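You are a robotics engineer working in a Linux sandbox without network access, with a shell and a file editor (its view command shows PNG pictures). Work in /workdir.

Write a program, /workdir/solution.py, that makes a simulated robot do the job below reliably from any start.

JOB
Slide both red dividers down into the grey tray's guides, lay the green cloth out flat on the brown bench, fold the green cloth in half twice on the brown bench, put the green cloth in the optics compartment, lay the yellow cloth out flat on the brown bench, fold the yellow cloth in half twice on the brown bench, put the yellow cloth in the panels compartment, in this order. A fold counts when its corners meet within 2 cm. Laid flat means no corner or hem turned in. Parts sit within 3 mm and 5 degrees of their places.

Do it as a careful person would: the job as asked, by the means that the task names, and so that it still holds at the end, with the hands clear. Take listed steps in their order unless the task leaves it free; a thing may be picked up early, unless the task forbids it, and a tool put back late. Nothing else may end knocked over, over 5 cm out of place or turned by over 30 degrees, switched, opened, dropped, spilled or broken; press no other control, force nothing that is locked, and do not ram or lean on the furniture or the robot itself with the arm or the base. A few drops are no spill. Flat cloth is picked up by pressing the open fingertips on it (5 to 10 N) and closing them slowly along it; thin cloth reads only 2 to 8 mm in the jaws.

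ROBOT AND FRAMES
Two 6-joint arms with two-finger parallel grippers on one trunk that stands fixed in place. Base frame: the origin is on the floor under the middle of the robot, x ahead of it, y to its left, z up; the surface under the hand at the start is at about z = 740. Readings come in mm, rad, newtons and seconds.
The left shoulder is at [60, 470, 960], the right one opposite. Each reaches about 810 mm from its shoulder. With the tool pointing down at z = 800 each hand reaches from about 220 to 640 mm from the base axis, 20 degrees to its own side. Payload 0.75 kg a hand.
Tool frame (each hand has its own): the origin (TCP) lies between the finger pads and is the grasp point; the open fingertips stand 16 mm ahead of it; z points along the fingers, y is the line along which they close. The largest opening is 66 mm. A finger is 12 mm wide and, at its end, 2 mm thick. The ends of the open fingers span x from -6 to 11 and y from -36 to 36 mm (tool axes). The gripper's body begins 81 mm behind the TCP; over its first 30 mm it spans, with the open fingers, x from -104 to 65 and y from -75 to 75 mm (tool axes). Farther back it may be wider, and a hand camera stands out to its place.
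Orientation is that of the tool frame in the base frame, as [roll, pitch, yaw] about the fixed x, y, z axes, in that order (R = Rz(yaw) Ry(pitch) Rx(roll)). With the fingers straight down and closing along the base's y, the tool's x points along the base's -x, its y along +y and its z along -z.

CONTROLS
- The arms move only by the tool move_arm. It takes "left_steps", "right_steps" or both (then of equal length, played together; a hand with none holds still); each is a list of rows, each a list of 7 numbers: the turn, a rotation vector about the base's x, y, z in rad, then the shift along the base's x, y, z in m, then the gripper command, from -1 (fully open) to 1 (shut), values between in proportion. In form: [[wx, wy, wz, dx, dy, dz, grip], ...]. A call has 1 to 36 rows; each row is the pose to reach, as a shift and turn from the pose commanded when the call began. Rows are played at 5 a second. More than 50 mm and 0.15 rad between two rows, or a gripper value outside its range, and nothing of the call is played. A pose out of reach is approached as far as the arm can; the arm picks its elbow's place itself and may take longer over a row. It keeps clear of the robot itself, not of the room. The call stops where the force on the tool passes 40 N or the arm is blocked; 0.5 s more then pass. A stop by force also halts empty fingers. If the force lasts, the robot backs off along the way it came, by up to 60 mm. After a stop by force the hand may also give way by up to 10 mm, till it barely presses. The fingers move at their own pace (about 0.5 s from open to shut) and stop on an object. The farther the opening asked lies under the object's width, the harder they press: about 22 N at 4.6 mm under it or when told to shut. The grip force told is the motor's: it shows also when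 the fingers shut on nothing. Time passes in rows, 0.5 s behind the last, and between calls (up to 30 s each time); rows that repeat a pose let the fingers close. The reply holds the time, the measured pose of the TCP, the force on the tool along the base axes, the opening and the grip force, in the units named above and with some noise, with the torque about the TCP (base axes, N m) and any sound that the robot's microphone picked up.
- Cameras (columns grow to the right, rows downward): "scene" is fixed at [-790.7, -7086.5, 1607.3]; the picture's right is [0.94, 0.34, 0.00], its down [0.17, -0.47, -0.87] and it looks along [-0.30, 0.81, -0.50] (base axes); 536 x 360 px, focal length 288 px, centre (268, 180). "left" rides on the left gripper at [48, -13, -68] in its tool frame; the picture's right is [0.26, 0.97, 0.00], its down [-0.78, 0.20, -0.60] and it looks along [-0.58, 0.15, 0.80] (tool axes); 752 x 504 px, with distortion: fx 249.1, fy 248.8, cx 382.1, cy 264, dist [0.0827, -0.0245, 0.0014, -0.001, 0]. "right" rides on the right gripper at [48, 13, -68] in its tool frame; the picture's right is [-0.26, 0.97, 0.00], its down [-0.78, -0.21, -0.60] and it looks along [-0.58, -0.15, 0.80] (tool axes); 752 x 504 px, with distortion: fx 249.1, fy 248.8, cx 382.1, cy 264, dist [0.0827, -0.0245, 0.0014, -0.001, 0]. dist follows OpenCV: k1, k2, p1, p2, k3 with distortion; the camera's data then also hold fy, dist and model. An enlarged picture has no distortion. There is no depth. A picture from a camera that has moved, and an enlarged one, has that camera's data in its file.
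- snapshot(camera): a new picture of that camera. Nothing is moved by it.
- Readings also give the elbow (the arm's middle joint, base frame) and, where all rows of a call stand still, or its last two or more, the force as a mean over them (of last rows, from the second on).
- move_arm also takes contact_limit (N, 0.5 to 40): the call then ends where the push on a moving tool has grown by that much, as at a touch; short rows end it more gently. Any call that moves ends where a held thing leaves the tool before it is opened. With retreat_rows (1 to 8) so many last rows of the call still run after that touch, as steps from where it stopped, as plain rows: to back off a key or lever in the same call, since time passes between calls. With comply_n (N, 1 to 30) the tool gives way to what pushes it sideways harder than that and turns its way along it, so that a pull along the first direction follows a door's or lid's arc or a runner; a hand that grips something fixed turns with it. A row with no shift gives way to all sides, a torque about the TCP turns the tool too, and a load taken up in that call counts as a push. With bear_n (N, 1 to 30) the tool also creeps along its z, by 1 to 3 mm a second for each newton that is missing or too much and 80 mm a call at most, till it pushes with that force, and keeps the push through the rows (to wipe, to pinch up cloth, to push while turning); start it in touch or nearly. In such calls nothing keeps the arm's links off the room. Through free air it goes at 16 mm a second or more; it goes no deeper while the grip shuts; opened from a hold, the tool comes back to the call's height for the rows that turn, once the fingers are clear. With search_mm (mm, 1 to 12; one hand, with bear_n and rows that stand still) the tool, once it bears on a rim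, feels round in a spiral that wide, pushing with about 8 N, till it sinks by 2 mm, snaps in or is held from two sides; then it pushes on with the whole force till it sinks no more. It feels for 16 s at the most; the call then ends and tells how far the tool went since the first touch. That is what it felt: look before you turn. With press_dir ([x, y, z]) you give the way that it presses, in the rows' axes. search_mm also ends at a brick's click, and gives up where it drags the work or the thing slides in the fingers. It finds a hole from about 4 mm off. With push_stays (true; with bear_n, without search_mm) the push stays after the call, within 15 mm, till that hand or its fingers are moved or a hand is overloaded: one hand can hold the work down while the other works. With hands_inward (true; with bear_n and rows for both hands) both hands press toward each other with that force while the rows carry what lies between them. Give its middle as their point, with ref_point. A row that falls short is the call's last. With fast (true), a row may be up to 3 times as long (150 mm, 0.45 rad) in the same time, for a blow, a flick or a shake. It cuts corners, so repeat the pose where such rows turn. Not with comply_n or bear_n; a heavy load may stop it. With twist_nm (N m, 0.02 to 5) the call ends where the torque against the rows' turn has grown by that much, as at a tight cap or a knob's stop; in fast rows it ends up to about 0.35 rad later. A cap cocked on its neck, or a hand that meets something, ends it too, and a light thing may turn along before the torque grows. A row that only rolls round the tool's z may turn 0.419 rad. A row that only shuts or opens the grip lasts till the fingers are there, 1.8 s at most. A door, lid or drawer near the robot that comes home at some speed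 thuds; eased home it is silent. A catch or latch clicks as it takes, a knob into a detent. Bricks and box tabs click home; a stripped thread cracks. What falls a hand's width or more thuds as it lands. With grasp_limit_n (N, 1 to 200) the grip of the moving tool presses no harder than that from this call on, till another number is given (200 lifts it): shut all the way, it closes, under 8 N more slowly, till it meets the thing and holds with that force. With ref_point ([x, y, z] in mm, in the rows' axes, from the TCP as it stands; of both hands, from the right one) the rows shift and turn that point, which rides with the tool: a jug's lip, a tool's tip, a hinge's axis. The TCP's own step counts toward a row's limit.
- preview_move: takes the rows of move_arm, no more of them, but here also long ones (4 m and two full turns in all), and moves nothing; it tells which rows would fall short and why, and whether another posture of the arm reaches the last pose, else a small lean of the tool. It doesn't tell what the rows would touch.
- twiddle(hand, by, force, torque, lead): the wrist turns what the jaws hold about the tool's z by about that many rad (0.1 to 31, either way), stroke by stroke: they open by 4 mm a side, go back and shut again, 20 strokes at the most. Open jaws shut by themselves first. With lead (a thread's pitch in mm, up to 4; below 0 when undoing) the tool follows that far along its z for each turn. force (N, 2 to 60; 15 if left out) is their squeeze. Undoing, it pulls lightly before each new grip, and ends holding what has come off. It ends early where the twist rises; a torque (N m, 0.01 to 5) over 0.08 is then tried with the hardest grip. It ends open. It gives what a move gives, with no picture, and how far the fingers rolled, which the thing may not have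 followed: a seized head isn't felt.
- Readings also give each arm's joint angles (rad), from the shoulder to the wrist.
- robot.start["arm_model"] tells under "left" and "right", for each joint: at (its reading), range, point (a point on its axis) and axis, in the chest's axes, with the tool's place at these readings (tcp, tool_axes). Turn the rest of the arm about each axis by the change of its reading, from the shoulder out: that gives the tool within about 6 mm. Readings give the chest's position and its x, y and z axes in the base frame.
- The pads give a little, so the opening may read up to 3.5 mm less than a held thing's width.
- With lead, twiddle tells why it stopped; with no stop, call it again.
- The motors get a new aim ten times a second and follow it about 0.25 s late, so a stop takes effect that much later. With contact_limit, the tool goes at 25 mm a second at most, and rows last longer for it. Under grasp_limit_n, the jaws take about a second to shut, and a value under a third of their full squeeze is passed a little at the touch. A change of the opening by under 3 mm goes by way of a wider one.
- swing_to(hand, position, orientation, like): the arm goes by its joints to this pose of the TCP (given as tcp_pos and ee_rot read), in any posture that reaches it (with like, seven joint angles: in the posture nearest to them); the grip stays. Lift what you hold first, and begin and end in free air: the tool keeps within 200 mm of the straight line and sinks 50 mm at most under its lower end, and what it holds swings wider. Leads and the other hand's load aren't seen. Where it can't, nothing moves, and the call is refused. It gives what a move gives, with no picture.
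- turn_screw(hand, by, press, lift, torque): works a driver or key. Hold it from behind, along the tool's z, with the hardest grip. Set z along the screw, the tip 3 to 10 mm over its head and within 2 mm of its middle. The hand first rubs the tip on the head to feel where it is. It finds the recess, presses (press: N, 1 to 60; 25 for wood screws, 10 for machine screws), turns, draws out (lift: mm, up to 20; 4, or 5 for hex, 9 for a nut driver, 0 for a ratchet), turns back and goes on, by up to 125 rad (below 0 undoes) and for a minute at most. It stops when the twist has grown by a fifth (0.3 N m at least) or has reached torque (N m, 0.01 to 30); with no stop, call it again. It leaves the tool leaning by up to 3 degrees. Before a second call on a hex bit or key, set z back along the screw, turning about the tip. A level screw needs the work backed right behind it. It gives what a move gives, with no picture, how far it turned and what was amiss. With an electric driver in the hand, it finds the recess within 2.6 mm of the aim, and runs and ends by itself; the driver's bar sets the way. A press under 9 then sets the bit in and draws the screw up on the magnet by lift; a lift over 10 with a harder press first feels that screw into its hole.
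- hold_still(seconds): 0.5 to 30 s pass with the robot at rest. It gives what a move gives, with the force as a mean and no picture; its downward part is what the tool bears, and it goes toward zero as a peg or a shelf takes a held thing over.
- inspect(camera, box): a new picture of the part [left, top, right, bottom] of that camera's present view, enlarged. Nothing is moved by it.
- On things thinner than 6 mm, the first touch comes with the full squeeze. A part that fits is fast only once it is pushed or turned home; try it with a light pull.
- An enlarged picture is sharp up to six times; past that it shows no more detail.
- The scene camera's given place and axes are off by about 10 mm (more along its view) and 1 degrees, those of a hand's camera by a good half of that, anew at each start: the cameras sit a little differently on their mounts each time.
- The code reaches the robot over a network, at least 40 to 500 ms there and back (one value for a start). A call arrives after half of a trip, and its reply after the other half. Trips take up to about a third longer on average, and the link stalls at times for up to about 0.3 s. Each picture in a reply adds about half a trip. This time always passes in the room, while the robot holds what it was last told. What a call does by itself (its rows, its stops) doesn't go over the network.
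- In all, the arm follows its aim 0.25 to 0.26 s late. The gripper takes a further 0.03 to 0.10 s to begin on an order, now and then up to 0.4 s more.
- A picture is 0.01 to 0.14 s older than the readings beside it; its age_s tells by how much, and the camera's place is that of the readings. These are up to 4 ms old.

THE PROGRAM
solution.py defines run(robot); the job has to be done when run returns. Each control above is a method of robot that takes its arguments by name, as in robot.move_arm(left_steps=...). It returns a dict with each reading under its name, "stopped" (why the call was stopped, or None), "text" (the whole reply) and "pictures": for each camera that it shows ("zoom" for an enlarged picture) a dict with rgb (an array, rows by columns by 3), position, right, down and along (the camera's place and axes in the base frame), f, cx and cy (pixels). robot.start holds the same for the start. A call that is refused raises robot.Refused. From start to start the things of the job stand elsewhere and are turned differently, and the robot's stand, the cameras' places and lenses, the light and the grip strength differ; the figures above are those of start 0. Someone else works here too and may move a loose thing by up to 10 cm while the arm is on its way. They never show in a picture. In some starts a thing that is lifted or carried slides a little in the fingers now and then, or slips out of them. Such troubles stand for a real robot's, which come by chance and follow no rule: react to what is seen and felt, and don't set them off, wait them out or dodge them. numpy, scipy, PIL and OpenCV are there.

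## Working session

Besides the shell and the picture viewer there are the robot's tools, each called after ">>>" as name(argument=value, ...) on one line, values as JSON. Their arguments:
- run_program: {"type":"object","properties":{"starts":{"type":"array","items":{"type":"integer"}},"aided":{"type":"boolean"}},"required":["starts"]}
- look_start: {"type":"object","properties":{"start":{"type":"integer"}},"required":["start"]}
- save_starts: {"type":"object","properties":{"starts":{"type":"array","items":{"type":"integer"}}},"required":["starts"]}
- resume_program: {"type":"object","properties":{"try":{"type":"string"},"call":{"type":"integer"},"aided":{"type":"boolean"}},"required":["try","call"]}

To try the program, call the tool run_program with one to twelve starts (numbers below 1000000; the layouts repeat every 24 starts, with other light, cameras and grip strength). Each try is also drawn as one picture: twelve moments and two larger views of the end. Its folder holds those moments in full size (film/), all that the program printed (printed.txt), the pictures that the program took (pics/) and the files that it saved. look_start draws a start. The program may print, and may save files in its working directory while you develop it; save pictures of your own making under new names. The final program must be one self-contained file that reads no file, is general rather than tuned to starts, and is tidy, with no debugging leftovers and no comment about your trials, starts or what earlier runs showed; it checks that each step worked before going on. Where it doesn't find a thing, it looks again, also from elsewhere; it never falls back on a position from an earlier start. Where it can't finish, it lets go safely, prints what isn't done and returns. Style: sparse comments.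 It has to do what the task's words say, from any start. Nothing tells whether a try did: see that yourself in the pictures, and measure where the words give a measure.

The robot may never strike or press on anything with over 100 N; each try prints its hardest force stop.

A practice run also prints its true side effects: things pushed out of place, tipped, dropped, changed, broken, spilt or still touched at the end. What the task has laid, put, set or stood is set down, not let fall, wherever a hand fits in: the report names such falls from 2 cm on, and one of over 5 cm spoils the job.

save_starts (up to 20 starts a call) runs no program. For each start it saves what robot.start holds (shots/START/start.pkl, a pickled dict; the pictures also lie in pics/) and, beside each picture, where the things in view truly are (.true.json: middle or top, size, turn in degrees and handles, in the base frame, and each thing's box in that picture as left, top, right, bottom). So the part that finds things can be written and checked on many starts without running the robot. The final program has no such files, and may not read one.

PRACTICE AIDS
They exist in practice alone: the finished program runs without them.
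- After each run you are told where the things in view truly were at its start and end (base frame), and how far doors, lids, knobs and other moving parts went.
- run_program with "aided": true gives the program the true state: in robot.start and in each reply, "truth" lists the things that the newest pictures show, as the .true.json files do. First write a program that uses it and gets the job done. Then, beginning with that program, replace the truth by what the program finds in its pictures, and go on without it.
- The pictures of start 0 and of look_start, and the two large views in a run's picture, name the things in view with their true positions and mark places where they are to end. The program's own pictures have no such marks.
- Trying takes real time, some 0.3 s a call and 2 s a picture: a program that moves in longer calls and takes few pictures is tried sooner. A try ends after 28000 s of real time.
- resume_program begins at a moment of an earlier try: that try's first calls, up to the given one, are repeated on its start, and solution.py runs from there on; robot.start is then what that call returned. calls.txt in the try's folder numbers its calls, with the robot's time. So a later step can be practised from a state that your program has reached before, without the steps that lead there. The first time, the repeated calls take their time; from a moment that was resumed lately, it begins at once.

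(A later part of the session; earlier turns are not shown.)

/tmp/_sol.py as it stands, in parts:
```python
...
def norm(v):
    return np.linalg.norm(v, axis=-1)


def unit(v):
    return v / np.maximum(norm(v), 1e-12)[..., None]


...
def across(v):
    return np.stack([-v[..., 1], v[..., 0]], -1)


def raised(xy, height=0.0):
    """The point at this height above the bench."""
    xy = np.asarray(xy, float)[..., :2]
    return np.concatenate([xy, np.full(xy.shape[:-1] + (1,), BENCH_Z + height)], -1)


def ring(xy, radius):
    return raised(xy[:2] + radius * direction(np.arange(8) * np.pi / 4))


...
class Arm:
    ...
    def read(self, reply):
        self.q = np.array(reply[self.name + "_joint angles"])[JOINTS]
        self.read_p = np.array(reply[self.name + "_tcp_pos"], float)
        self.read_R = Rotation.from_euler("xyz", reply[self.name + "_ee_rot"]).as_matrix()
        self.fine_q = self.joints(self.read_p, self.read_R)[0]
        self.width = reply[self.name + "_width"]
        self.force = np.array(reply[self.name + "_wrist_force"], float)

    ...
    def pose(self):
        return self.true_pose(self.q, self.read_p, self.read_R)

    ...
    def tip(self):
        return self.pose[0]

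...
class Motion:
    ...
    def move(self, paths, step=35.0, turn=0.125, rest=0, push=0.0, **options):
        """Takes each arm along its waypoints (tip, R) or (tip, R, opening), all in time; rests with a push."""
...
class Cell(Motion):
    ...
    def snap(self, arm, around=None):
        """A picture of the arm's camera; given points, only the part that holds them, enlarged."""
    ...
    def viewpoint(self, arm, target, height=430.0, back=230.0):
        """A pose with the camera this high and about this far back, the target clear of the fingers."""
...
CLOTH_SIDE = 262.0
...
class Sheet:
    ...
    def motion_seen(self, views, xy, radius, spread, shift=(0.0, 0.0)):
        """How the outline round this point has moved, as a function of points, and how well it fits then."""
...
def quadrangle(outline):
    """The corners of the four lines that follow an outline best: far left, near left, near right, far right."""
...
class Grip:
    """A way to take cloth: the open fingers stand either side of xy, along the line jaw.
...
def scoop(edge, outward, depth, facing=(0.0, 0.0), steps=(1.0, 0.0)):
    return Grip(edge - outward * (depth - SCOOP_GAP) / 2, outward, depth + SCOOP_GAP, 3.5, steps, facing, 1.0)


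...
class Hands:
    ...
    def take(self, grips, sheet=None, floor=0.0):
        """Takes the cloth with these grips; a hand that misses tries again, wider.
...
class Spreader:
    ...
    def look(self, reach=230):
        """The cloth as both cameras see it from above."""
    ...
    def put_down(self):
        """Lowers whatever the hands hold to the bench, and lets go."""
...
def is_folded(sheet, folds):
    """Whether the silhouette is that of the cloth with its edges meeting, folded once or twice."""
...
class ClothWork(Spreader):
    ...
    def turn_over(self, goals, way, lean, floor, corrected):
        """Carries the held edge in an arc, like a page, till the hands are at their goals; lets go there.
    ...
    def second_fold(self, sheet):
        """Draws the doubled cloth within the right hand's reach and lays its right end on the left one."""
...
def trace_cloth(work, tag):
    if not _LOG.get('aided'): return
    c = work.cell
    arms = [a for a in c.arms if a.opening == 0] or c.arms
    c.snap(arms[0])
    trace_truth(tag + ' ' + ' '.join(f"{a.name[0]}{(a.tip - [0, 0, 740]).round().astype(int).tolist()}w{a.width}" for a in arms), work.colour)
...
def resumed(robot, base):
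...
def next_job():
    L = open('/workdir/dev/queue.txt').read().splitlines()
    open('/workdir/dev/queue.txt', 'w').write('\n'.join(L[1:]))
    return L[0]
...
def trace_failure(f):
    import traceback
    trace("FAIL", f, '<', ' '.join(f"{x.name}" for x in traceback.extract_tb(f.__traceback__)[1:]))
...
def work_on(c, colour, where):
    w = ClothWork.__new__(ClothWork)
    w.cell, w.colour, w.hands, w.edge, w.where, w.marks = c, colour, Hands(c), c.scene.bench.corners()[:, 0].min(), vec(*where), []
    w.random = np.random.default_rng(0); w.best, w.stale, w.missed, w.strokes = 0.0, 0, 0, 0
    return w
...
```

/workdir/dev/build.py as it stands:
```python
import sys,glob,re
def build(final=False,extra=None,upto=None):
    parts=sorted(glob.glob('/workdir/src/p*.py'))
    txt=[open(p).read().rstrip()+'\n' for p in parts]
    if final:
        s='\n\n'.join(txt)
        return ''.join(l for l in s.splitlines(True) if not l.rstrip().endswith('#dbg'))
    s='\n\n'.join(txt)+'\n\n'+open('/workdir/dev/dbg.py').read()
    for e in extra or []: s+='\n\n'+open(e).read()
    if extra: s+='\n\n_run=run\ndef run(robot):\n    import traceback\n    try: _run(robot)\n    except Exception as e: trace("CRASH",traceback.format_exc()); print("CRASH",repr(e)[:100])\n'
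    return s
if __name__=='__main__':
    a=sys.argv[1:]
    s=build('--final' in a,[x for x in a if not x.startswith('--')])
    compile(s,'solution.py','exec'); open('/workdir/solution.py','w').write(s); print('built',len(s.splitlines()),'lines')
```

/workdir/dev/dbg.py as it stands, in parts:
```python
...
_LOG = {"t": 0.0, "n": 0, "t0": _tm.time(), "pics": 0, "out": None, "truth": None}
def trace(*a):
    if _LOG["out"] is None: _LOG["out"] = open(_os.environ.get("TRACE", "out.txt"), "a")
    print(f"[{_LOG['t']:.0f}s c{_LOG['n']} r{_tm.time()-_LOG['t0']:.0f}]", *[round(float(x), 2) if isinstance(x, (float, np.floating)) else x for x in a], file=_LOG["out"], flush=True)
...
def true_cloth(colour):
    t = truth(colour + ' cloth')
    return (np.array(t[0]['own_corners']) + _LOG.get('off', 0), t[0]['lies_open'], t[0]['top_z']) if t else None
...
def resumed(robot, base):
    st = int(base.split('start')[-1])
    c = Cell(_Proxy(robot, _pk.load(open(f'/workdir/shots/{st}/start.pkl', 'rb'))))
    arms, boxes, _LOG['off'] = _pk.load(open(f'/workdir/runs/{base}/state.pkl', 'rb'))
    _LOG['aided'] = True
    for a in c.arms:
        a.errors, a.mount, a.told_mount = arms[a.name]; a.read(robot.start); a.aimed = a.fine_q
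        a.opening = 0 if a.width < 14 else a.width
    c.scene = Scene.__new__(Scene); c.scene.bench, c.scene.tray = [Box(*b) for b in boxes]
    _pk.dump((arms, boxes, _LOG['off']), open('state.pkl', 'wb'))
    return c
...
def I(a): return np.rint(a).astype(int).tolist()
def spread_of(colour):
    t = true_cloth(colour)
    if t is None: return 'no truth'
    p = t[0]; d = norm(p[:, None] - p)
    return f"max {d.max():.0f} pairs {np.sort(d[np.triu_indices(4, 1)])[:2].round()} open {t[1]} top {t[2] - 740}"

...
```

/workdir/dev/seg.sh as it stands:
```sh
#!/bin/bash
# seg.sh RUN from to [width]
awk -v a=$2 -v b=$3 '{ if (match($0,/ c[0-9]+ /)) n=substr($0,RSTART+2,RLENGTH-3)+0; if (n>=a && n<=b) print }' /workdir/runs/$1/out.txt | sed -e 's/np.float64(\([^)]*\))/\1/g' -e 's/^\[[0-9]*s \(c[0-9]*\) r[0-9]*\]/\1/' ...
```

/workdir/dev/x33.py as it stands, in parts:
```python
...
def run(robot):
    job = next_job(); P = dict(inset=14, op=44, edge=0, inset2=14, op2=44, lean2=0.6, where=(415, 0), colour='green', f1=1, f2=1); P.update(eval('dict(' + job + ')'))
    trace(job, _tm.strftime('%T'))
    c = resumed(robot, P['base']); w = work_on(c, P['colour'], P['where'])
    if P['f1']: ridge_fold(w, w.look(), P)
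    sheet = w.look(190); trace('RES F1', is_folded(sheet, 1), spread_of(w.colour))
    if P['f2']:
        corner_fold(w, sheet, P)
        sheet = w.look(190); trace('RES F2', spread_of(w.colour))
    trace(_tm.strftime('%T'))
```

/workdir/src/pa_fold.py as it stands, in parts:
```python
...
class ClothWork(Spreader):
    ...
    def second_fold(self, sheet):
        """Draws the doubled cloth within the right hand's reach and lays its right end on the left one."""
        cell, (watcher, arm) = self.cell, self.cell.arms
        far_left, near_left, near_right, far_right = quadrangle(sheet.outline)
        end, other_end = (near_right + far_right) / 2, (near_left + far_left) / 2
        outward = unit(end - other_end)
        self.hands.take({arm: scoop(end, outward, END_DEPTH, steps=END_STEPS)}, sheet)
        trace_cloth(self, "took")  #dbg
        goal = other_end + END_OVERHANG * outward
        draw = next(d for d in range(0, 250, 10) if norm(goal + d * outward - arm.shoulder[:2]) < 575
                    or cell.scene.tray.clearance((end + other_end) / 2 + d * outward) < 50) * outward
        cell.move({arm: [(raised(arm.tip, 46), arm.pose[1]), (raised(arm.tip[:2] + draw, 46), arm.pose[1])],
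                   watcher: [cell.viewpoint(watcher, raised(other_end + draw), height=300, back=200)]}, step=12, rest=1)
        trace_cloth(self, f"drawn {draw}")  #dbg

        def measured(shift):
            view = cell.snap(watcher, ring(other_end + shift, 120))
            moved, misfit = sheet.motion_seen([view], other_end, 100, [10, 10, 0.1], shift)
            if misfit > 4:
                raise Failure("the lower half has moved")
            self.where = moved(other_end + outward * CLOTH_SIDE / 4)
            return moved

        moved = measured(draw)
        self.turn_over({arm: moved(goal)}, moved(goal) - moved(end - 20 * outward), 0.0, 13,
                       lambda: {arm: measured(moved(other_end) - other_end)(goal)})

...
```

```bash
cd /workdir; for r in 047 048 049 050 051 052 053 054 055; do echo "== $r"; grep -vE "look|truth|motion" runs/${r}_start4/out.txt | sed -e 's/np.float64(\([^)]*\))/\1/g' -e 's/^\[[0-9]*s \(c[0-9]*\) r[0-9]*\]/\1/' -e 's/, /,/g' | cut -c1-170 | head -24; done 2>&1 | head -150
```

```text
== 047
c5 shift [-1.26 -0.17] 0.48
c6 shift [-0.38  0.53] 0.57
c9 closed [([-4.4,-0.7,1.1],1.8),([-6.0,2.1,2.2],1.2)]
c10 took [('l',1.6,-84,0.06),('r',1.1,92,0.16)]
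c20 RES old [10,12] [[0,15,-3],[-1,-4,6]] [[-18,10,8],[-20,-12,3]] [[-27,10,-9],[-26,-11,-4]] [[-27,10,-9],[-26,-11,-4]] far moved [0,0]
c25 shift [-1.04  1.27] 0.42
c26 shift [-0.24  3.99] 0.68
c29 closed [([-4.1,0.3,1.6],1.9),([-4.1,2.9,3.4],1.5)]
c30 took [('l',1.9,-91,0.06),('r',1.3,88,0.31)]
c38 RES up [12,11] [[0,17,-8],[-1,-14,15]] [[-7,12,2],[-15,-16,1]] [[-17,11,2],[-28,-13,-10]] far moved [0,1]
c43 shift [-0.86  0.14] 0.42
c44 shift [-0.76 -0.06] 0.54
c49 closed [([-2.7,-1.9,1.2],2.2),([-21.0,2.2,3.1],5.1)]
c50 STOP stopped in row 3 (right hand): the held thing left the tool; the commanded pose is now the measured one
c51 took [('l',2.2,-89,0.06),('r',0.0,86,0.31)]
c53 shift [-5.16 14.07] 1.83
c56 closed [([-2.9,3.7,3.5],0.0)]
c57 took [('r',0.0,86,0.3)]
c59 shift [-0.6  17.34] 1.74
c59 FAIL the cloth has moved < take shift
c70 shift [-0.5   0.35] 1.04
c71 shift [-0.58  0.56] 0.61
c76 closed [([-4.8,-1.2,1.9],1.9),([-3.4,1.7,3.3],1.3)]
c77 took [('l',1.9,-104,0.16),('r',1.1,84,0.31)]
== 048
c3 RES flat max 375 pairs [249. 261.] open 0.97 top 10.0
c5 shift [ 0.35 -0.11] 0.72
c6 shift [0.87 1.39] 0.47
c11 closed [([2.3,-0.8,3.2],1.9),([6.3,1.7,3.0],0.8)]
c12 took [('r',1.9,91,0.31),('l',0.8,-85,0.16)]
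c13 took l[486,124,11]w0.8 r[504,-111,17]w1.9 [[260,116,2],[485,134,14],[505,-118,23],[296,-136,6]] 0.84 30.0
c16 turned l[284,109,9]w0.6 r[305,-119,10]w1.9 [[258,116,1],[283,119,13],[303,-125,16],[292,-136,4]] 0.48 21.0
c21 RES F1 max 255 pairs [15. 15.] open 0.49 top 17.0
c23 shift [-0.33  1.29] 0.52
c26 closed [([1.0,4.3,1.7],5.2)]
c27 took [('l',1.6,6,0.12)]
c28 took l[326,95,18]w1.6 [[261,113,1],[271,101,28],[292,-132,17],[292,-137,3]] 0.46 28.0
c30 drawn 70 l[316,173,18]w1.6 [[248,178,1],[258,173,21],[288,-74,16],[288,-79,3]] 0.48 25.0
c33 turned l[349,-45,14]w1.6 [[281,-41,24],[294,-68,10],[281,-82,13],[285,-83,4]] 0.28 29.0
c38 RES F2 max 33 pairs [ 9. 16.] open 0.28 top 29.0
c40 shift [-0.04  1.75] 0.43
c45 closed [([-4.4,1.8,5.3],9.8)]
c46 took [('r',8.2,1,0.48)]
c47 took r[351,14,19]w8.2 [[280,-61,19],[288,-80,3],[276,-92,12],[280,-93,4]] 0.25 33.0
c50 hanging r[369,-440,180]w8.2 [[333,-457,97],[405,-377,5],[361,-299,5],[300,-385,70]] 0.22 201.0
c52 laid r[367,-264,19]w8.2 [[286,-334,14],[405,-377,5],[352,-303,5],[304,-377,17]] 0.25 68.0
c56 RES stow max 128 pairs [48. 74.] open 0.28 top 66.0
c56 END [367,-310] [[285,-334,13],[405,-378,5],[352,-303,5],[304,-378,17]] 0.28 66.0
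== 049
c5 shift [ 0.33 -0.12] 0.66
c6 shift [0.75 1.61] 0.43
c13 RES pressed [[513.1,127.3,1.6],[527.2,-111.2,2.9]] [31.6,31.3] [[-1,2,11],[0,0,11]] [[256,122,1],[518,138,1],[538,-126,1],[276,-126,6]]
c17 RES close0 [[513.4,127.4,2.0],[525.4,-112.6,2.9]] [23.2,23.6] [[2,0,4],[1,1,5]] [[257,122,2],[522,138,1],[537,-126,1],[276,-127,6]]
c21 RES close3 [[506.5,129.0,2.2],[519.5,-115.0,3.8]] [13.0,17.2] [[2,-1,11],[-3,-4,9]] [[257,123,2],[511,137,1],[526,-128,1],[276,-127,6]]
c25 RES close6 [[498.4,129.7,1.7],[517.2,-114.9,2.8]] [5.2,6.3] [[4,0,8],[6,2,6]] [[257,123,1],[498,134,0],[511,-129,0],[276,-127,6]]
c29 RES close9 [[497.9,129.3,1.9],[512.9,-114.0,2.9]] [0.0,0.0] [[4,0,8],[5,1,6]] [[257,123,1],[497,133,0],[508,-127,0],[276,-127,6]]
c33 RES close12 [[497.4,128.8,1.7],[511.0,-113.3,3.0]] [0.0,0.0] [[-2,4,10],[4,1,8]] [[257,123,1],[496,133,0],[506,-127,0],[276,-127,6]]
c33 closed [([-0.4,-0.7,3.0],0.0),([2.5,3.1,1.7],0.0)]
c34 took [('r',0.0,92,0.31),('l',0.0,-85,0.16)]
c36 shift [-3.6   3.71] 1.69
c37 shift [-4.47 -0.08] 1.11
c44 RES pressed [[504.4,125.9,1.8],[520.5,-106.8,2.8]] [37.0,36.4] [[-2,1,10],[-1,-1,12]] [[257,123,1],[514,140,1],[528,-124,1],[276,-127,6]]
c48 RES close0 [[504.0,126.5,1.6],[517.7,-107.9,3.1]] [28.6,27.1] [[6,-2,5],[5,3,4]] [[257,123,1],[516,139,1],[531,-124,2],[276,-127,6]]
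c52 RES close3 [[496.0,127.7,2.1],[514.7,-108.7,3.1]] [19.8,19.3] [[2,0,8],[1,0,5]] [[257,123,1],[502,140,1],[519,-122,1],[276,-127,6]]
c56 RES close6 [[493.3,128.1,2.3],[510.5,-109.7,3.3]] [14.2,12.8] [[2,0,7],[-6,-4,15]] [[257,123,1],[496,136,1],[507,-121,0],[278,-128,5]]
c60 RES close9 [[486.4,126.7,2.1],[504.0,-109.9,2.9]] [2.1,2.5] [[6,-1,7],[5,2,7]] [[257,123,1],[487,134,0],[505,-121,0],[278,-128,6]]
c64 RES close12 [[485.9,126.2,2.1],[502.1,-109.7,3.1]] [0.0,1.9] [[2,1,8],[3,0,8]] [[257,123,1],[486,133,0],[503,-120,1],[278,-128,6]]
c64 closed [([-0.3,-0.6,3.1],1.9),([1.3,2.6,2.1],0.0)]
c65 took [('r',1.8,92,0.3),('l',0.0,-85,0.16)]
c67 shift [-6.22 -7.63] 0.73
c72 RES pressed [[498.3,117.4,2.0],[491.8,-106.4,14.6]] [44.1,1.8] [[-1,0,7],[3,1,-2]] [[257,123,1],[509,131,1],[493,-117,12],[278,-128,6]]
c76 RES close0 [[497.2,118.5,2.0],[491.7,-106.3,14.9]] [36.0,1.8] [[6,-4,5],[2,2,-2]] [[257,123,1],[513,130,2],[493,-117,13],[278,-128,6]]
c80 RES close3 [[489.6,119.2,2.2],[491.7,-106.3,15.1]] [27.8,1.8] [[6,-2,4],[4,1,-1]] [[257,123,1],[500,130,2],[493,-117,13],[278,-128,6]]
== 050
c5 shift [-1.3  -0.33] 0.46
c6 shift [-0.54  0.32] 0.46
c9 closed [([-5.9,-2.4,2.0],3.6),([-6.6,1.1,1.8],1.6)]
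c10 took [('l',1.8,-84,0.16),('r',1.6,92,0.06)]
c15 RES {'d': 24,'tilt': 0.06} near ['lr'] [1.8,1.6] in jaws [13,13] over [21,16] z [1,6] len [265,263]
c20 shift [ 0.33 -0.28] 0.66
c21 shift [0.65 1.58] 0.51
c26 closed [([-0.2,-2.8,3.1],1.9),([3.2,2.0,1.7],1.9)]
c27 took [('r',1.8,93,0.3),('l',1.9,-84,0.02)]
c32 RES {'d': 36,'step': 1.0} far ['rl'] [1.9,1.8] in jaws [28,32] over [26,21] z [1,6] len [260,251]
c37 shift [-1.35  0.99] 0.42
c38 shift [-0.62 -0.24] 0.43
c43 closed [([-4.9,-1.8,0.9],3.8),([-4.1,1.4,2.5],1.8)]
c44 took [('l',1.8,-82,0.02),('r',1.6,97,0.15)]
c49 RES {'d': 24,'step': 0.6} near ['lr'] [1.8,1.6] in jaws [14,19] over [16,9] z [1,10] len [264,253]
c54 shift [-1.07  1.19] 0.46
c55 shift [-0.06  0.11] 0.42
c60 closed [([-4.0,-1.1,0.9],1.6),([-2.3,3.7,2.6],1.9)]
c61 took [('l',1.6,-83,0.03),('r',1.8,101,0.15)]
c66 RES {'d': 30,'step': 1.0} near ['lr'] [1.6,1.8] in jaws [27,46] over [25,24] z [1,15] len [260,243]
c71 shift [0.85 0.02] 0.62
c72 shift [0.86 0.69] 0.46
c77 closed [([4.5,-1.2,2.3],4.0),([2.1,2.9,1.6],4.5)]
c78 took [('r',1.9,90,0.15),('l',1.8,-87,0.02)]
== 051
c3 RES flat max 375 pairs [249. 261.] open 0.97 top 10.0
c11 closed [([-0.5,0.7,3.2],1.8),([-0.1,1.6,2.4],0.0)]
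c12 took [('r',1.8,91,0.3),('l',0.0,-85,0.15)]
c18 closed [([3.6,3.3,2.3],1.6)]
c19 took [('l',1.6,-85,0.15)]
c20 took l[481,111,16]w1.6 r[505,-114,15]w1.8 [[260,119,2],[480,120,22],[506,-122,21],[294,-135,6]] 0.83 29.0
c26 turned l[276,107,10]w1.6 r[310,-125,10]w1.9 [[238,114,1],[276,116,16],[308,-134,17],[279,-134,5]] 0.5 20.0
c31 RES F1 max 261 pairs [21. 26.] open 0.5 top 22.0
c36 closed [([0.2,2.5,1.8],6.6)]
c37 took [('l',1.9,9,0.09)]
c38 took l[307,96,18]w1.9 [[251,119,4],[255,100,32],[292,-135,16],[278,-130,3]] 0.47 32.0
c40 drawn [-14.78  88.78] l[289,194,18]w1.9 [[227,203,4],[236,189,30],[272,-58,16],[257,-53,3]] 0.49 30.0
c45 turned l[326,-49,13]w1.9 [[270,-53,26],[320,-35,2],[269,-66,11],[260,-58,4]] 0.25 27.0
c50 RES F2 max 65 pairs [13. 18.] open 0.26 top 28.0
c57 closed [([6.3,-2.0,5.0],3.1)]
c58 took [('r',1.6,94,0.22)]
c59 took r[346,7,14]w1.6 [[254,-65,27],[302,-38,2],[251,-71,11],[244,-63,4]] 0.25 31.0
c61 hanging r[366,-181,171]w1.3 [[312,-208,48],[358,-226,54],[346,-91,14],[358,-86,4]] 0.15 175.0
c65 laid r[367,-364,17]w1.3 [[267,-288,49],[319,-273,11],[393,-152,16],[404,-150,24]] 0.27 58.0
c69 RES stow max 205 pairs [23. 67.] open 0.27 top 52.0
c69 END [367,-310] [[266,-288,50],[319,-273,11],[399,-152,9],[420,-156,17]] 0.27 52.0
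== 052
c11 closed [([-0.5,-1.7,3.0],1.9),([-0.0,2.1,2.6],0.0)]
c12 took [('r',1.9,91,0.3),('l',0.0,-85,0.15)]
c19 closed [([3.3,3.8,2.3],1.6)]
c20 took [('l',1.6,-85,0.15)]
c34 closed [([-5.9,-2.8,1.9],1.3),([-3.8,0.3,1.9],1.6)]
c35 took [('l',1.3,-89,0.15),('r',1.6,89,0.02)]
c45 RES 0.6 10 over [18,27] z [1,9] len [259,257] far [0,0] | smoothed over [16,31] z [1,4] len [257,261] far [0,0]
c55 closed [([-3.8,-2.6,1.0],1.3),([-3.4,1.4,2.5],3.6)]
c56 took [('l',1.3,-91,0.02),('r',1.6,86,0.15)]
c66 RES 0.6 22 over [24,26] z [1,13] len [258,250] far [0,0] | smoothed over [25,26] z [1,11] len [259,251] far [0,-1]
c76 closed [([-3.8,-2.4,0.9],1.6),([-4.2,4.4,2.6],1.9)]
c77 took [('l',1.6,-90,0.02),('r',1.9,90,0.15)]
c87 RES 0.6 34 over [34,32] z [1,9] len [259,253] far [1,-2] | smoothed over [31,29] z [1,9] len [256,253] far [1,-5]
c96 closed [([-5.1,-1.6,0.7],1.3),([-6.1,2.1,2.3],2.7)]
c97 took [('l',1.3,-87,0.02),('r',2.1,92,0.15)]
c107 RES 0 30 over [33,32] z [1,12] len [259,257] far [0,0] | smoothed over [37,30] z [1,10] len [259,255] far [3,-1]
c118 closed [([-5.1,0.0,1.0],1.6),([-4.7,3.5,2.7],1.9)]
c119 took [('l',1.6,-88,0.03),('r',1.9,92,0.15)]
c129 RES 0 12 over [25,30] z [1,9] len [249,256] far [0,0] | smoothed over [31,28] z [1,9] len [255,254] far [0,0]
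c140 closed [([-4.5,-1.4,1.0],1.6),([-3.8,1.7,2.5],2.1)]
c141 took [('l',1.3,-88,0.02),('r',1.9,91,0.15)]
c151 RES 0.6 10 over [34,24] z [1,11] len [257,251] far [0,0] | smoothed over [31,22] z [1,9] len [256,249] far [-2,-1]
c161 STOP stopped in row 10 (left hand): the held thing left the tool; the commanded pose is now the measured one
c162 closed [([-3.4,0.6,1.0],1.1),([-4.4,3.0,2.5],1.6)]
== 053
c1 RES [[238,114,1],[254,112,22],[294,-140,16],[279,-134,3]]
c11 RES [[240,115,1],[244,112,11],[287,-142,10],[281,-134,3]]
c14 STOP stopped in row 12 (right hand): the force on the tool passed its limit at 41 N (the readings are from after th
```

```bash
cd /workdir; for r in 053 054 055 057; do echo "== $r"; grep -vE "look|truth|motion|shift|took \[" runs/${r}_start4/out.txt | sed -e 's/np.float64(\([^)]*\))/\1/g' -e 's/^\[[0-9]*s \(c[0-9]*\) r[0-9]*\]/\1/' -e 's/, /,/g' | cut -c1-200 | head -32; done 2>&1 | head -90; cat dev/x21.py | head -40
```

```text
== 053
c1 RES [[238,114,1],[254,112,22],[294,-140,16],[279,-134,3]]
c11 RES [[240,115,1],[244,112,11],[287,-142,10],[281,-134,3]]
c14 STOP stopped in row 12 (right hand): the force on the tool passed its limit at 41 N (the readings are from after th
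c14 go stopped
c16 STOP stopped in row 3 (right hand): the force on the tool passed its limit at 45 N (the readings are from after the
c16 CRASH Traceback (most recent call last):
  File "solution.py",line 2178,in run
    try: _run(robot)
         ~~~~^^^^^^^
  File "solution.py",line 2172,in run
    h.smooth(spots,unit(out)); trace('RES',I(now(c))); side(c,str(k+1))
                                                       ~~~~^^^^^^^^^^^^
  File "solution.py",line 2163,in side
    c.go({arm:(tip,R,66)},rest=1)
    ~~~~^^^^^^^^^^^^^^^^^^^^^^^^^
  File "solution.py",line 904,in go
    raise Failure("an arm is blocked on its way")
<run_path>.Failure: an arm is blocked on its way

== 054
c3 RES flat max 375 pairs [249. 261.] open 0.97 top 10.0
c11 closed [([-0.5,-0.3,3.6],0.0),([4.6,0.2,2.5],1.9)]
c20 closed [([1.3,3.7,3.2],1.6),([0.9,0.3,2.3],1.6)]
c22 took l[482,118,16]w1.5 r[492,-118,13]w1.5 [[254,122,1],[481,125,22],[493,-128,24],[281,-129,6]] 0.82 36.0
c27 turned l[269,110,10]w1.3 r[300,-120,11]w1.6 [[247,123,1],[268,117,17],[297,-132,21],[278,-128,5]] 0.48 31.0
c30 released l[242,110,71]w19.6 r[272,-123,72]w20.1 [[247,122,1],[255,118,15],[279,-133,1],[277,-128,1]] 0.5 15.0
c37 RES F1 max 257 pairs [ 5. 12.] open 0.51 top 12.0
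c42 closed [([2.9,-2.0,3.1],4.0)]
c44 took r[344,-96,19]w1.1 [[243,120,1],[248,117,11],[297,-124,1],[290,-121,1]] 0.48 27.0
c46 drawn [ 14.54 -88.82] r[358,-186,44]w1.1 [[276,71,1],[277,51,9],[304,-204,5],[268,-178,4]] 0.51 48.0
c51 turned r[345,64,14]w1.1 [[276,74,1],[276,55,5],[283,68,9],[239,-60,1]] 0.32 30.0
c54 released l[254,151,233]w66.0 r[346,93,72]w19.9 [[276,73,1],[276,55,5],[284,69,10],[239,-60,1]] 0.32 29.0
c57 RES F2 max 138 pairs [13. 17.] open 0.32 top 29.0
== 055
c16 RES left (480,100) -1.6 level at -0.0 rms 0.11 [[0.075,4.7],[0.049,3.7],[0.022,2.9],[-0.004,2.5],[-0.033,3.3],[-0.054,3.9],[-0.077,4.5],[-0.062,4.0],[-0.028,3.2],[-0.009,2.6],[0.024,3.1],[0.041,3.
c33 RES right (480,-100) 1.6 level at -0.0 rms 0.11 [[0.088,5.9],[0.06,5.3],[0.033,4.3],[0.006,3.5],[-0.014,3.4],[-0.041,4.3],[-0.073,5.5],[-0.041,4.4],[-0.015,3.6],[0.003,3.4],[0.021,4.1],[0.057,5.1]
c50 RES right (345,-70) 0.0 level at -0.0 rms 0.12 [[0.078,4.0],[0.048,3.5],[0.023,2.5],[-0.007,2.0],[-0.023,2.5],[-0.058,3.6],[-0.084,4.5],[-0.052,3.3],[-0.026,2.4],[-0.005,1.9],[0.011,2.1],[0.049,3.
c67 RES left (345,70) 0.0 level at -0.0 rms 0.14 [[0.084,4.2],[0.059,3.4],[0.022,2.2],[0.004,1.3],[-0.018,1.8],[-0.05,2.9],[-0.071,3.4],[-0.054,2.8],[-0.023,2.0],[0.003,1.5],[0.026,2.2],[0.053,2.8],[0
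c84 RES right (400,-10) 1.6 level at -0.0 rms 0.08 [[0.079,4.8],[0.047,4.1],[0.026,3.3],[-0.002,2.4],[-0.016,2.7],[-0.048,3.6],[-0.078,4.7],[-0.053,3.8],[-0.028,3.2],[-0.004,2.4],[0.014,2.9],[0.051,4.
c101 RES right (345,-70) 3.1 level at -0.0 rms 0.18 [[0.074,4.1],[0.042,2.9],[0.025,2.4],[-0.005,1.7],[-0.029,2.4],[-0.052,3.3],[-0.085,4.2],[-0.054,3.6],[-0.031,2.7],[-0.007,2.0],[0.013,2.4],[0.042,3
== 057
c3 RES F1 max 257 pairs [ 5. 12.] open 0.51 top 12.0
c9 closed [([2.6,-2.8,2.5],5.0)]
c11 took r[345,-97,19]w2.1 [[242,120,1],[248,117,11],[287,-119,11],[285,-116,8]] 0.47 35.0
c13 drawn [ 14.41 -88.84] r[358,-186,43]w2.1 [[259,48,1],[264,44,11],[293,-201,31],[292,-199,27]] 0.49 49.0
c18 turned r[328,53,16]w2.1 [[259,52,1],[265,52,2],[262,54,6],[264,50,7]] 0.26 25.0
c21 released l[253,151,232]w66.0 r[324,81,77]w20.2 [[259,52,1],[265,52,2],[262,54,6],[262,48,6]] 0.27 17.0
c28 RES F2 max 8 pairs [5. 5.] open 0.27 top 16.0
def now(c):
    c.snap(c.left); t=true_cloth('green'); return t[0]-[0,0,740]
def run(robot):
    c=resumed(robot,'040_start4'); w=work_on(c,'green',(400,0)); h=w.hands; L,R=c.arms
    out=vec(-1,0,0)
    def go(shift,opening,step,rest=0):
        c.move({a:[(a.tip+shift,a.pose[1],opening)] for a in c.arms},step=step,rest=rest)
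    def old(): yield go(9*out+2*UP,20,3.5,1); yield go(20*out+12*UP,20,11); yield go(48*UP,20,11)
    def up(): yield go(0*out+2*UP,30,3.5,2); yield go(60*UP,30,8)
    def back(): yield go(5*out+2*UP,24,3.5,2); yield go(12*out+40*UP,24,8); yield go(30*UP,24,11)
    def wipe(): yield go(-4*out,24,3.5,2); yield go(42*out-3*UP,24,6); yield go(50*UP,24,11)
    for k,(rel,lean) in enumerate(((old,.3),(up,.0),(wipe,.0),(back,.3),(old,.3),(wipe,.0))):
        sheet=w.look(); fl,nl,nr,fr=quadrangle(sheet.outline)
        ends=[norm(sheet.outline-p).argmin() for p in (nl,nr)]
        try: h.take(dict(zip((L,R),hem_grips(sheet,*ends))),sheet)
        except Failure as f: trace_failure(f); w.put_down(); continue
        yaws={a:-a.side*np.pi/2 for a in c.arms}
        h.move_pair([h.pair_poses(raised((x,0),z),234,yaws,lean=(lean,0)) for x,z in ((330,60),(400,130),(350,60),(315,20),(300,10))],step=18,rest=1)
        t0=now(c); near=np.argsort(t0[:,0])[:2]; near=near[np.argsort(-t0[near,1])]; far=[i for i in range(4) if i not in near]
        tips=np.array([a.tip-[0,0,740] for a in c.arms]); log=[I(t0[near]-tips)]
        for j,_ in enumerate(rel()):
            t=now(c); log.append(I(t[near]-tips))
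            if j==0:
                ims=[c.snap(a,a.tip+np.array([[s,0,0] for s in (-45,45)]+[[0,s,0] for s in (-25,25)])).rgb[...,::-1] for a in c.arms]
                trace_image(rel.__name__,np.hstack([cv2.resize(i,(600,402)) for i in ims]))
        trace('RES',rel.__name__,I(tips[:,2]),*log,'far moved',I((t-t0)[far,0]))
    w.look()
```

```bash
cd /workdir; python - <<'E'
import re
s=open('dev/dbg.py').read()
s=s.replace("    _LOG['aided'] = True\n","    _LOG['aided'] = True\n    if _LOG['off'] is None: _LOG['off'] = 0\n")
s+='''
def pairs_of(colour):
    t = true_cloth(colour)
    if t is None: return 'no truth'
    p = t[0]; o = np.argsort(-p[:, 1]); a, b = (p[sorted(k, key=lambda i: p[i, 2])] for k in (o[:2], o[2:]))
    return f"L{I(a[1] - a[0])} R{I(b[1] - b[0])}"
'''
open('dev/dbg.py','w').write(s)
s=open('dev/x33.py').read()
s=s.replace("P = dict(inset=14, op=44, edge=0,","P = dict(push=7, inset=14, op=44, edge=1,").replace("f1=1, f2=1)","f1=1, f2=0)")
s=s.replace("    trace(job,","    globals()['PINCH_PUSH'] = P['push']\n    trace(job,").replace("is_folded(sheet, 1), spread_of(w.colour))","is_folded(sheet, 1), spread_of(w.colour), pairs_of(w.colour))")
open('dev/x33.py','w').write(s)
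E
python dev/build.py dev/x33.py; printf "%s\n" "base='064_start12',op=28,push=10" "base='064_start1',op=28,push=10" "base='064_start3',op=28,push=10" > dev/queue.txt
```

```text
built 2431 lines
```

>>> resume_program(try="064_start12", call=195, aided=true)

```text
start 12: the program ran to its end; ended at 399 s after 29 calls; force stops 0; side effects: none; picture: runs/068_start12/film.png
truly, at the start (base frame, mm): divider middle [387.0, 73.0, 762.0], turned -81.0 degrees; divider middle [535.0, -1.0, 762.0], turned -42.0 degrees; green cloth middle [315.0, 253.0, 753.0], its own corners [[338.0, 246.0, 741.0], [279.0, 180.0, 754.0], [306.0, 153.0, 745.0], [390.0, 354.0, 743.0]], 33% lying open; optics compartment top [365.0, -310.0, 744.0], turned -90.0 degrees; yellow cloth middle [563.0, 255.0, 760.0], its own corners [[509.0, 357.0, 741.0], [535.0, 262.0, 740.0], [546.0, 169.0, 741.0], [670.0, 231.0, 742.0]], 26% lying open; panels compartment top [589.0, -310.0, 744.0], turned -90.0 degrees; cloth tray middle [477.0, -310.0, 757.0], turned -90.0 degrees
truly, at the end (base frame, mm): divider middle [499.0, -309.0, 766.0], turned -90.0 degrees; divider middle [457.0, -310.0, 766.0], turned -90.0 degrees; green cloth middle [343.0, 2.0, 743.0], its own corners [[274.0, -127.0, 748.0], [275.0, -117.0, 751.0], [297.0, 140.0, 742.0], [303.0, 136.0, 741.0]], 49% lying open; optics compartment top [365.0, -310.0, 744.0], turned -90.0 degrees; yellow cloth middle [673.0, 362.0, 753.0], its own corners [[601.0, 372.0, 742.0], [598.0, 330.0, 752.0], [687.0, 365.0, 741.0], [729.0, 279.0, 742.0]], 25% lying open; panels compartment top [589.0, -310.0, 744.0], turned -90.0 degrees
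```

>>> resume_program(try="064_start1", call=213, aided=true)

```text
start 1: the program ran to its end; ended at 449 s after 22 calls; force stops 0; side effects: none; picture: runs/069_start1/film.png
truly, at the start (base frame, mm): divider middle [394.0, -157.0, 762.0], turned 166.0 degrees; divider middle [550.0, -75.0, 762.0], turned -170.0 degrees; green cloth middle [341.0, 162.0, 758.0], its own corners [[331.0, 151.0, 740.0], [301.0, 97.0, 749.0], [329.0, 117.0, 776.0], [384.0, 235.0, 741.0]], 27% lying open; brown bench top [585.0, -100.0, 740.0], turned -90.0 degrees; optics compartment top [365.0, -410.0, 744.0], turned -90.0 degrees; yellow cloth middle [532.0, 215.0, 762.0], its own corners [[502.0, 321.0, 741.0], [490.0, 219.0, 741.0], [473.0, 172.0, 741.0], [595.0, 140.0, 743.0]], 23% lying open; panels compartment top [589.0, -410.0, 744.0], turned -90.0 degrees
truly, at the end (base frame, mm): divider middle [498.0, -409.0, 766.0], turned 90.0 degrees; divider middle [456.0, -410.0, 766.0], turned 90.0 degrees; green cloth middle [334.0, -1.0, 742.0], its own corners [[275.0, -136.0, 741.0], [279.0, -129.0, 749.0], [278.0, 129.0, 749.0], [273.0, 126.0, 742.0]], 48% lying open; brown bench top [585.0, -100.0, 740.0], turned -90.0 degrees; yellow cloth middle [661.0, 345.0, 756.0], its own corners [[600.0, 316.0, 757.0], [620.0, 411.0, 742.0], [673.0, 307.0, 741.0], [642.0, 373.0, 740.0]], 18% lying open; panels compartment top [588.0, -410.0, 744.0], turned -90.0 degrees
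```

>>> resume_program(try="064_start3", call=166, aided=true)

```text
start 3: the program ran to its end; ended at 336 s after 29 calls; force stops 0; side effects: none; picture: runs/070_start3/film.png
truly, at the start (base frame, mm): divider middle [328.0, -45.0, 762.0], turned 97.0 degrees; divider middle [509.0, -60.0, 762.0], turned -122.0 degrees; green cloth middle [331.0, 352.0, 758.0], its own corners [[328.0, 333.0, 740.0], [302.0, 270.0, 762.0], [346.0, 247.0, 746.0], [390.0, 421.0, 741.0]], 29% lying open; brown bench top [585.0, 0.0, 740.0], turned -90.0 degrees; optics compartment top [365.0, -310.0, 744.0], turned -90.0 degrees; yellow cloth middle [601.0, 262.0, 758.0], its own corners [[512.0, 333.0, 741.0], [565.0, 268.0, 741.0], [595.0, 176.0, 741.0], [687.0, 203.0, 745.0]], 23% lying open; panels compartment top [589.0, -310.0, 744.0], turned -90.0 degrees; cloth tray middle [477.0, -310.0, 757.0], turned -90.0 degrees
truly, at the end (base frame, mm): divider middle [497.0, -310.0, 766.0], turned 90.0 degrees; divider middle [455.0, -310.0, 766.0], turned -90.0 degrees; green cloth middle [341.0, 6.0, 742.0], its own corners [[284.0, -132.0, 745.0], [285.0, -114.0, 753.0], [284.0, 142.0, 742.0], [279.0, 131.0, 744.0]], 51% lying open; brown bench top [585.0, 0.0, 740.0], turned -90.0 degrees; optics compartment top [364.0, -310.0, 744.0], turned -90.0 degrees; yellow cloth middle [675.0, 375.0, 754.0], its own corners [[615.0, 362.0, 757.0], [650.0, 387.0, 744.0], [655.0, 353.0, 741.0], [716.0, 284.0, 742.0]], 26% lying open; panels compartment top [588.0, -310.0, 744.0], turned -90.0 degrees
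```

```bash
cd /workdir; for r in $(ls runs | tail -3); do echo == $r; dev/seg.sh $r 0 999 | grep -v motion; done
```

```text
== 068_start12
c0 base='064_start12',op=28,push=10 04:05:59
c3 look green area 1.015 sure 1.00 sides [260. 264. 262. 265.] gaps [1.8 2.7 6.5 4.3] [[560,98],[301,121],[282,-143],[543,-166]]
c3    truth [[540,-168,1],[280,-140,14],[299,118,1],[560,95,1]] 1.0 14.0
c3 grips [[430,96],[414,-140]]
c11 closed [([-1.7,-1.5,2.8],6.6),([-1.1,0.8,2.9],0.0)]
c12 took [('l',2.4,-93,0.3),('r',0.0,86,0.3)]
c18 closed [([1.2,0.3,2.7],1.8)]
c19 took [('r',1.8,86,0.3)]
c20 took l[428,96,23]w2.4 r[411,-134,15]w1.8 [[522,-163,1],[298,-133,11],[328,126,1],[529,102,1]] 0.84 35.0
c22 hanging l[419,97,136]w2.4 r[421,-133,136]w1.8 [[421,-152,20],[406,-144,20],[424,114,30],[444,105,34]] 0.14 146.0
c24 laid l[394,115,15]w2.4 r[392,-116,13]w1.8 [[275,-128,7],[276,-119,11],[297,140,2],[303,136,1]] 0.45 28.0
c29 look green area 0.505 sure 1.00 sides [130. 271. 132. 259.] gaps [ 7.4  4.8  7.2 12. ] [[425,127],[296,145],[273,-125],[404,-130]]
c29    truth [[274,-127,8],[275,-117,11],[297,140,2],[303,136,1]] 0.49 22.0
c29 folded? 1 [-1.  9.  1. -3.] [ 7.  5.  7. 12.] 2.05
c29 RES F1 True max 268 pairs [ 7. 10.] open 0.49 top 22.0 L[-6,4,1] R[1,10,3]
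c29 04:07:15
== 069_start1
c0 base='064_start1',op=28,push=10 04:07:42
c3 look green area 0.981 sure 1.00 sides [255. 263. 260. 257.] gaps [3.4 6.4 7.  3.7] [[541,128],[287,150],[273,-112],[533,-129]]
c3    truth [[530,-126,17],[279,-111,9],[290,146,7],[541,125,1]] 0.96 17.0
c3 grips [[413,125],[404,-107]]
c10 STOP stopped in row 2 (left hand): the held thing left the tool; the commanded pose is now the measured one
c11 closed [([-0.9,-0.7,3.1],7.8),([1.6,0.2,3.7],4.8)]
c12 took [('l',1.8,-92,0.3),('r',1.6,87,0.3)]
c13 took l[411,129,17]w1.8 r[402,-109,16]w1.6 [[511,-130,11],[290,-117,8],[299,143,6],[519,127,1]] 0.87 22.0
c15 hanging l[405,130,134]w1.8 r[405,-107,134]w1.6 [[433,-126,20],[410,-119,18],[407,140,14],[412,132,13]] 0.12 141.0
c17 laid l[393,117,16]w1.8 r[393,-120,16]w1.6 [[277,-138,1],[281,-132,9],[280,128,9],[275,124,2]] 0.47 23.0
c22 look green area 0.507 sure 1.00 sides [128. 266. 130. 264.] gaps [0.7 6.6 3.6 2.3] [[403,131],[274,131],[274,-135],[404,-133]]
c22    truth [[277,-138,1],[281,-131,9],[280,127,9],[275,124,2]] 0.48 11.0
c22 folded? 1 [-3.  4. -1.  2.] [1. 7. 4. 2.] 4.18
c22 RES F1 True max 265 pairs [ 9. 11.] open 0.48 top 11.0 L[5,3,7] R[4,7,8]
c22 04:09:04
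== 070_start3
c0 base='064_start3',op=28,push=10 04:09:31
c3 look green area 1.011 sure 1.00 sides [264. 265. 262. 258.] gaps [0.9 5.8 7.6 4.2] [[548,118],[284,130],[290,-135],[551,-140]]
c3    truth [[549,-142,1],[289,-129,13],[286,127,8],[547,120,1]] 0.99 13.0
c3 grips [[416,110],[420,-123]]
c11 closed [([-1.2,-0.3,2.6],6.5),([0.3,-1.0,2.7],0.0)]
c12 took [('l',5.6,-88,0.3),('r',0.0,91,0.3)]
c18 closed [([-0.2,-2.0,2.9],1.6)]
c19 took [('r',1.6,91,0.3)]
c20 took l[412,114,18]w5.6 r[419,-119,17]w1.6 [[532,-137,1],[311,-127,12],[300,129,6],[520,129,1]] 0.86 31.0
c22 hanging l[414,113,132]w1.8 r[417,-117,135]w1.6 [[422,-139,17],[376,-121,33],[362,133,41],[421,123,14]] 0.19 146.0
c24 laid l[392,116,16]w1.8 r[392,-115,14]w1.6 [[281,-137,5],[282,-119,13],[282,139,2],[276,127,4]] 0.49 26.0
c29 look green area 0.518 sure 1.00 sides [131. 276. 133. 258.] gaps [ 2.2  9.3  4.2 10.8] [[406,131],[275,142],[279,-134],[412,-128]]
c29    truth [[281,-136,5],[282,-118,13],[281,138,2],[276,127,4]] 0.51 19.0
c29 folded? 1 [ 0. 14.  2. -4.] [ 2.  9.  4. 11.] 3.13
c29 RES F1 False max 274 pairs [12. 20.] open 0.51 top 19.0 L[-5,-11,2] R[1,18,8]
c29 04:11:03
```

```bash
cd /workdir; cat > dev/x34.py <<'E'
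def f2_corner(w, sheet, P):
    cell, (watcher, arm) = w.cell, w.cell.arms; hands = w.hands
    fl, nl, nr, fr = quadrangle(sheet.outline)
    outward = unit(nr - nl); near = unit(nr + nl - fr - fl); d = unit(outward + near); d2 = unit(near - outward)
    grips = {arm: Grip(nr - P['ins'] * d, across(d), P['op'], 3.5)}
    goals = {arm: nl - P['land'] * d2}
    if P['two']:
        g = scoop(fr - 22 * outward, -near, 22, outward, steps=(2., 1.)) if P['two'] == 1 else Grip(fr - 16 * outward + 14 * near, outward, 30, 0.5)
        grips[watcher] = g; goals[watcher] = fl + 16 * outward + 16 * near
    hands.take(grips, sheet)
    trace_cloth(w, 'took')
    if P['two']:
        w.turn_over(goals, nl - nr, 0.0, 13, lambda: goals)
        w.where = (fl + nl) / 2 + 65 * outward; return
    goal = goals[arm]; end, other_end = (nr + fr) / 2, (nl + fl) / 2
    draw = next(d for d in range(0, 250, 10) if norm(goal + d * outward - arm.shoulder[:2]) < 590) * outward
    cell.move({arm: [(raised(arm.tip, 40), arm.pose[1]), (raised(arm.tip[:2] + draw, 40), arm.pose[1])],
               watcher: [cell.viewpoint(watcher, raised(other_end + draw), height=300, back=200)]}, step=12, rest=1)
    trace_cloth(w, f"drawn {draw}")
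    def measured(shift):
        view = cell.snap(watcher, ring(other_end + shift, 120))
        moved, misfit = sheet.motion_seen([view], other_end, 100, [10, 10, 0.1], shift)
        w.where = moved(other_end + outward * CLOTH_SIDE / 4)
        return moved
    moved = measured(draw)
    w.turn_over({arm: moved(goal)}, moved(goal) - moved(nr - P['ins'] * d), 0.0, 13, lambda: {arm: measured(moved(other_end) - other_end)(goal)})

def f2_press(w, sheet, P):
    cell, hands, arm = w.cell, w.hands, w.cell.right
    fl, nl, nr, fr = quadrangle(sheet.outline)
    outward = unit(nr - nl); near = unit(nr + nl - fr - fl)
    for push, op, ins in P['tries']:
        globals()['PINCH_PUSH'] = push
        try: hands.take({arm: Grip((nl + nr) / 2 - ins * near, outward, op, 3.5)})
        except Failure as f: trace_failure(f)
        cell.move({arm: [(raised(arm.tip, 55), arm.pose[1])]}, step=12, rest=1)
        trace_cloth(w, f'RES {push} {op} {ins}')
        cell.move({arm: [(raised(arm.tip, 10), arm.pose[1])]}, step=12, rest=1)
        cell.move({arm: [(raised(arm.tip, 3), arm.pose[1], 10), (raised(arm.tip, 2), arm.pose[1], 60), (raised(arm.tip, 50), arm.pose[1], 60)]}, step=5, rest=1)
        trace_cloth(w, 'back')

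def run(robot):
    job = next_job(); P = dict(push=7, ins=15, op=38, land=8, two=0, where=(345, 0), colour='green', kind='corner'); P.update(eval('dict(' + job + ')'))
    globals()['PINCH_PUSH'] = P['push']
    trace(job, _tm.strftime('%T'))
    c = resumed(robot, P['base']); w = work_on(c, P['colour'], P['where']); w.hands.smooth_here = lambda *a: None
    sheet = w.look(190)
    try: {'corner': f2_corner, 'press': f2_press, 'old': lambda w, s, P: w.second_fold(s)}[P['kind']](w, sheet, P)
    except Failure as f: trace_failure(f); w.put_down()
    sheet = w.look(150); trace('RES F2', is_folded(sheet, 2), spread_of(w.colour), _tm.strftime('%T'))
E
python dev/build.py dev/x34.py; printf "%s\n" "base='064_start1'" "base='064_start1',two=1" "base='064_start1',kind='press',tries=[(20,30,6),(12,30,2)]" > dev/queue.txt
```

```text
built 2424 lines
```

>>> resume_program(try="069_start1", call=235, aided=true)

```text
start 1: the program ran to its end; ended at 489 s after 23 calls; force stops 0; side effects: none; picture: runs/071_start1/film.png
truly, at the start (base frame, mm): divider middle [394.0, -157.0, 762.0], turned 166.0 degrees; divider middle [550.0, -75.0, 762.0], turned -170.0 degrees; green cloth middle [341.0, 162.0, 758.0], its own corners [[331.0, 151.0, 740.0], [301.0, 97.0, 749.0], [329.0, 117.0, 776.0], [384.0, 235.0, 741.0]], 27% lying open; brown bench top [585.0, -100.0, 740.0], turned -90.0 degrees; optics compartment top [365.0, -410.0, 744.0], turned -90.0 degrees; yellow cloth middle [532.0, 215.0, 762.0], its own corners [[502.0, 321.0, 741.0], [490.0, 219.0, 741.0], [473.0, 172.0, 741.0], [595.0, 140.0, 743.0]], 23% lying open; panels compartment top [589.0, -410.0, 744.0], turned -90.0 degrees
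truly, at the end (base frame, mm): divider middle [498.0, -409.0, 766.0], turned 90.0 degrees; divider middle [456.0, -410.0, 766.0], turned 90.0 degrees; green cloth middle [316.0, 13.0, 749.0], its own corners [[259.0, 75.0, 764.0], [269.0, 74.0, 764.0], [258.0, 72.0, 746.0], [255.0, 67.0, 741.0]], 24% lying open; brown bench top [585.0, -100.0, 740.0], turned -90.0 degrees; optics compartment top [364.0, -410.0, 744.0], turned -90.0 degrees; yellow cloth middle [661.0, 345.0, 756.0], its own corners [[600.0, 316.0, 757.0], [620.0, 411.0, 742.0], [673.0, 307.0, 741.0], [642.0, 373.0, 740.0]], 18% lying open; panels compartment top [588.0, -410.0, 744.0], turned -90.0 degrees
```

>>> resume_program(try="069_start1", call=235, aided=true)

```text
start 1: the program ran to its end; ended at 456 s after 7 calls; force stops 0; side effects: none; picture: runs/072_start1/film.png
truly, at the start (base frame, mm): divider middle [394.0, -157.0, 762.0], turned 166.0 degrees; divider middle [550.0, -75.0, 762.0], turned -170.0 degrees; green cloth middle [341.0, 162.0, 758.0], its own corners [[331.0, 151.0, 740.0], [301.0, 97.0, 749.0], [329.0, 117.0, 776.0], [384.0, 235.0, 741.0]], 27% lying open; brown bench top [585.0, -100.0, 740.0], turned -90.0 degrees; optics compartment top [365.0, -410.0, 744.0], turned -90.0 degrees; yellow cloth middle [532.0, 215.0, 762.0], its own corners [[502.0, 321.0, 741.0], [490.0, 219.0, 741.0], [473.0, 172.0, 741.0], [595.0, 140.0, 743.0]], 23% lying open; panels compartment top [589.0, -410.0, 744.0], turned -90.0 degrees
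truly, at the end (base frame, mm): divider middle [498.0, -409.0, 766.0], turned 90.0 degrees; divider middle [456.0, -410.0, 766.0], turned 90.0 degrees; green cloth middle [334.0, -1.0, 742.0], its own corners [[275.0, -136.0, 741.0], [279.0, -129.0, 749.0], [278.0, 129.0, 749.0], [273.0, 126.0, 742.0]], 48% lying open; brown bench top [585.0, -100.0, 740.0], turned -90.0 degrees; optics compartment top [364.0, -410.0, 744.0], turned -90.0 degrees; yellow cloth middle [661.0, 345.0, 756.0], its own corners [[600.0, 316.0, 757.0], [620.0, 411.0, 742.0], [673.0, 307.0, 741.0], [642.0, 373.0, 740.0]], 18% lying open; panels compartment top [588.0, -410.0, 744.0], turned -90.0 degrees
```

>>> resume_program(try="069_start1", call=235, aided=true)

```text
start 1: the program ran to its end; ended at 518 s after 36 calls; force stops 0; side effects: none; picture: runs/073_start1/film.png
truly, at the start (base frame, mm): divider middle [394.0, -157.0, 762.0], turned 166.0 degrees; divider middle [550.0, -75.0, 762.0], turned -170.0 degrees; green cloth middle [341.0, 162.0, 758.0], its own corners [[331.0, 151.0, 740.0], [301.0, 97.0, 749.0], [329.0, 117.0, 776.0], [384.0, 235.0, 741.0]], 27% lying open; brown bench top [585.0, -100.0, 740.0], turned -90.0 degrees; optics compartment top [365.0, -410.0, 744.0], turned -90.0 degrees; yellow cloth middle [532.0, 215.0, 762.0], its own corners [[502.0, 321.0, 741.0], [490.0, 219.0, 741.0], [473.0, 172.0, 741.0], [595.0, 140.0, 743.0]], 23% lying open; panels compartment top [589.0, -410.0, 744.0], turned -90.0 degrees
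truly, at the end (base frame, mm): divider middle [498.0, -409.0, 766.0], turned 90.0 degrees; divider middle [456.0, -410.0, 766.0], turned 90.0 degrees; green cloth middle [319.0, 14.0, 744.0], its own corners [[257.0, -109.0, 741.0], [261.0, -84.0, 748.0], [231.0, 112.0, 746.0], [281.0, 151.0, 743.0]], 49% lying open; brown bench top [585.0, -100.0, 740.0], turned -90.0 degrees; yellow cloth middle [661.0, 345.0, 756.0], its own corners [[600.0, 316.0, 757.0], [620.0, 411.0, 742.0], [673.0, 307.0, 741.0], [642.0, 373.0, 740.0]], 18% lying open; panels compartment top [588.0, -410.0, 744.0], turned -90.0 degrees
```

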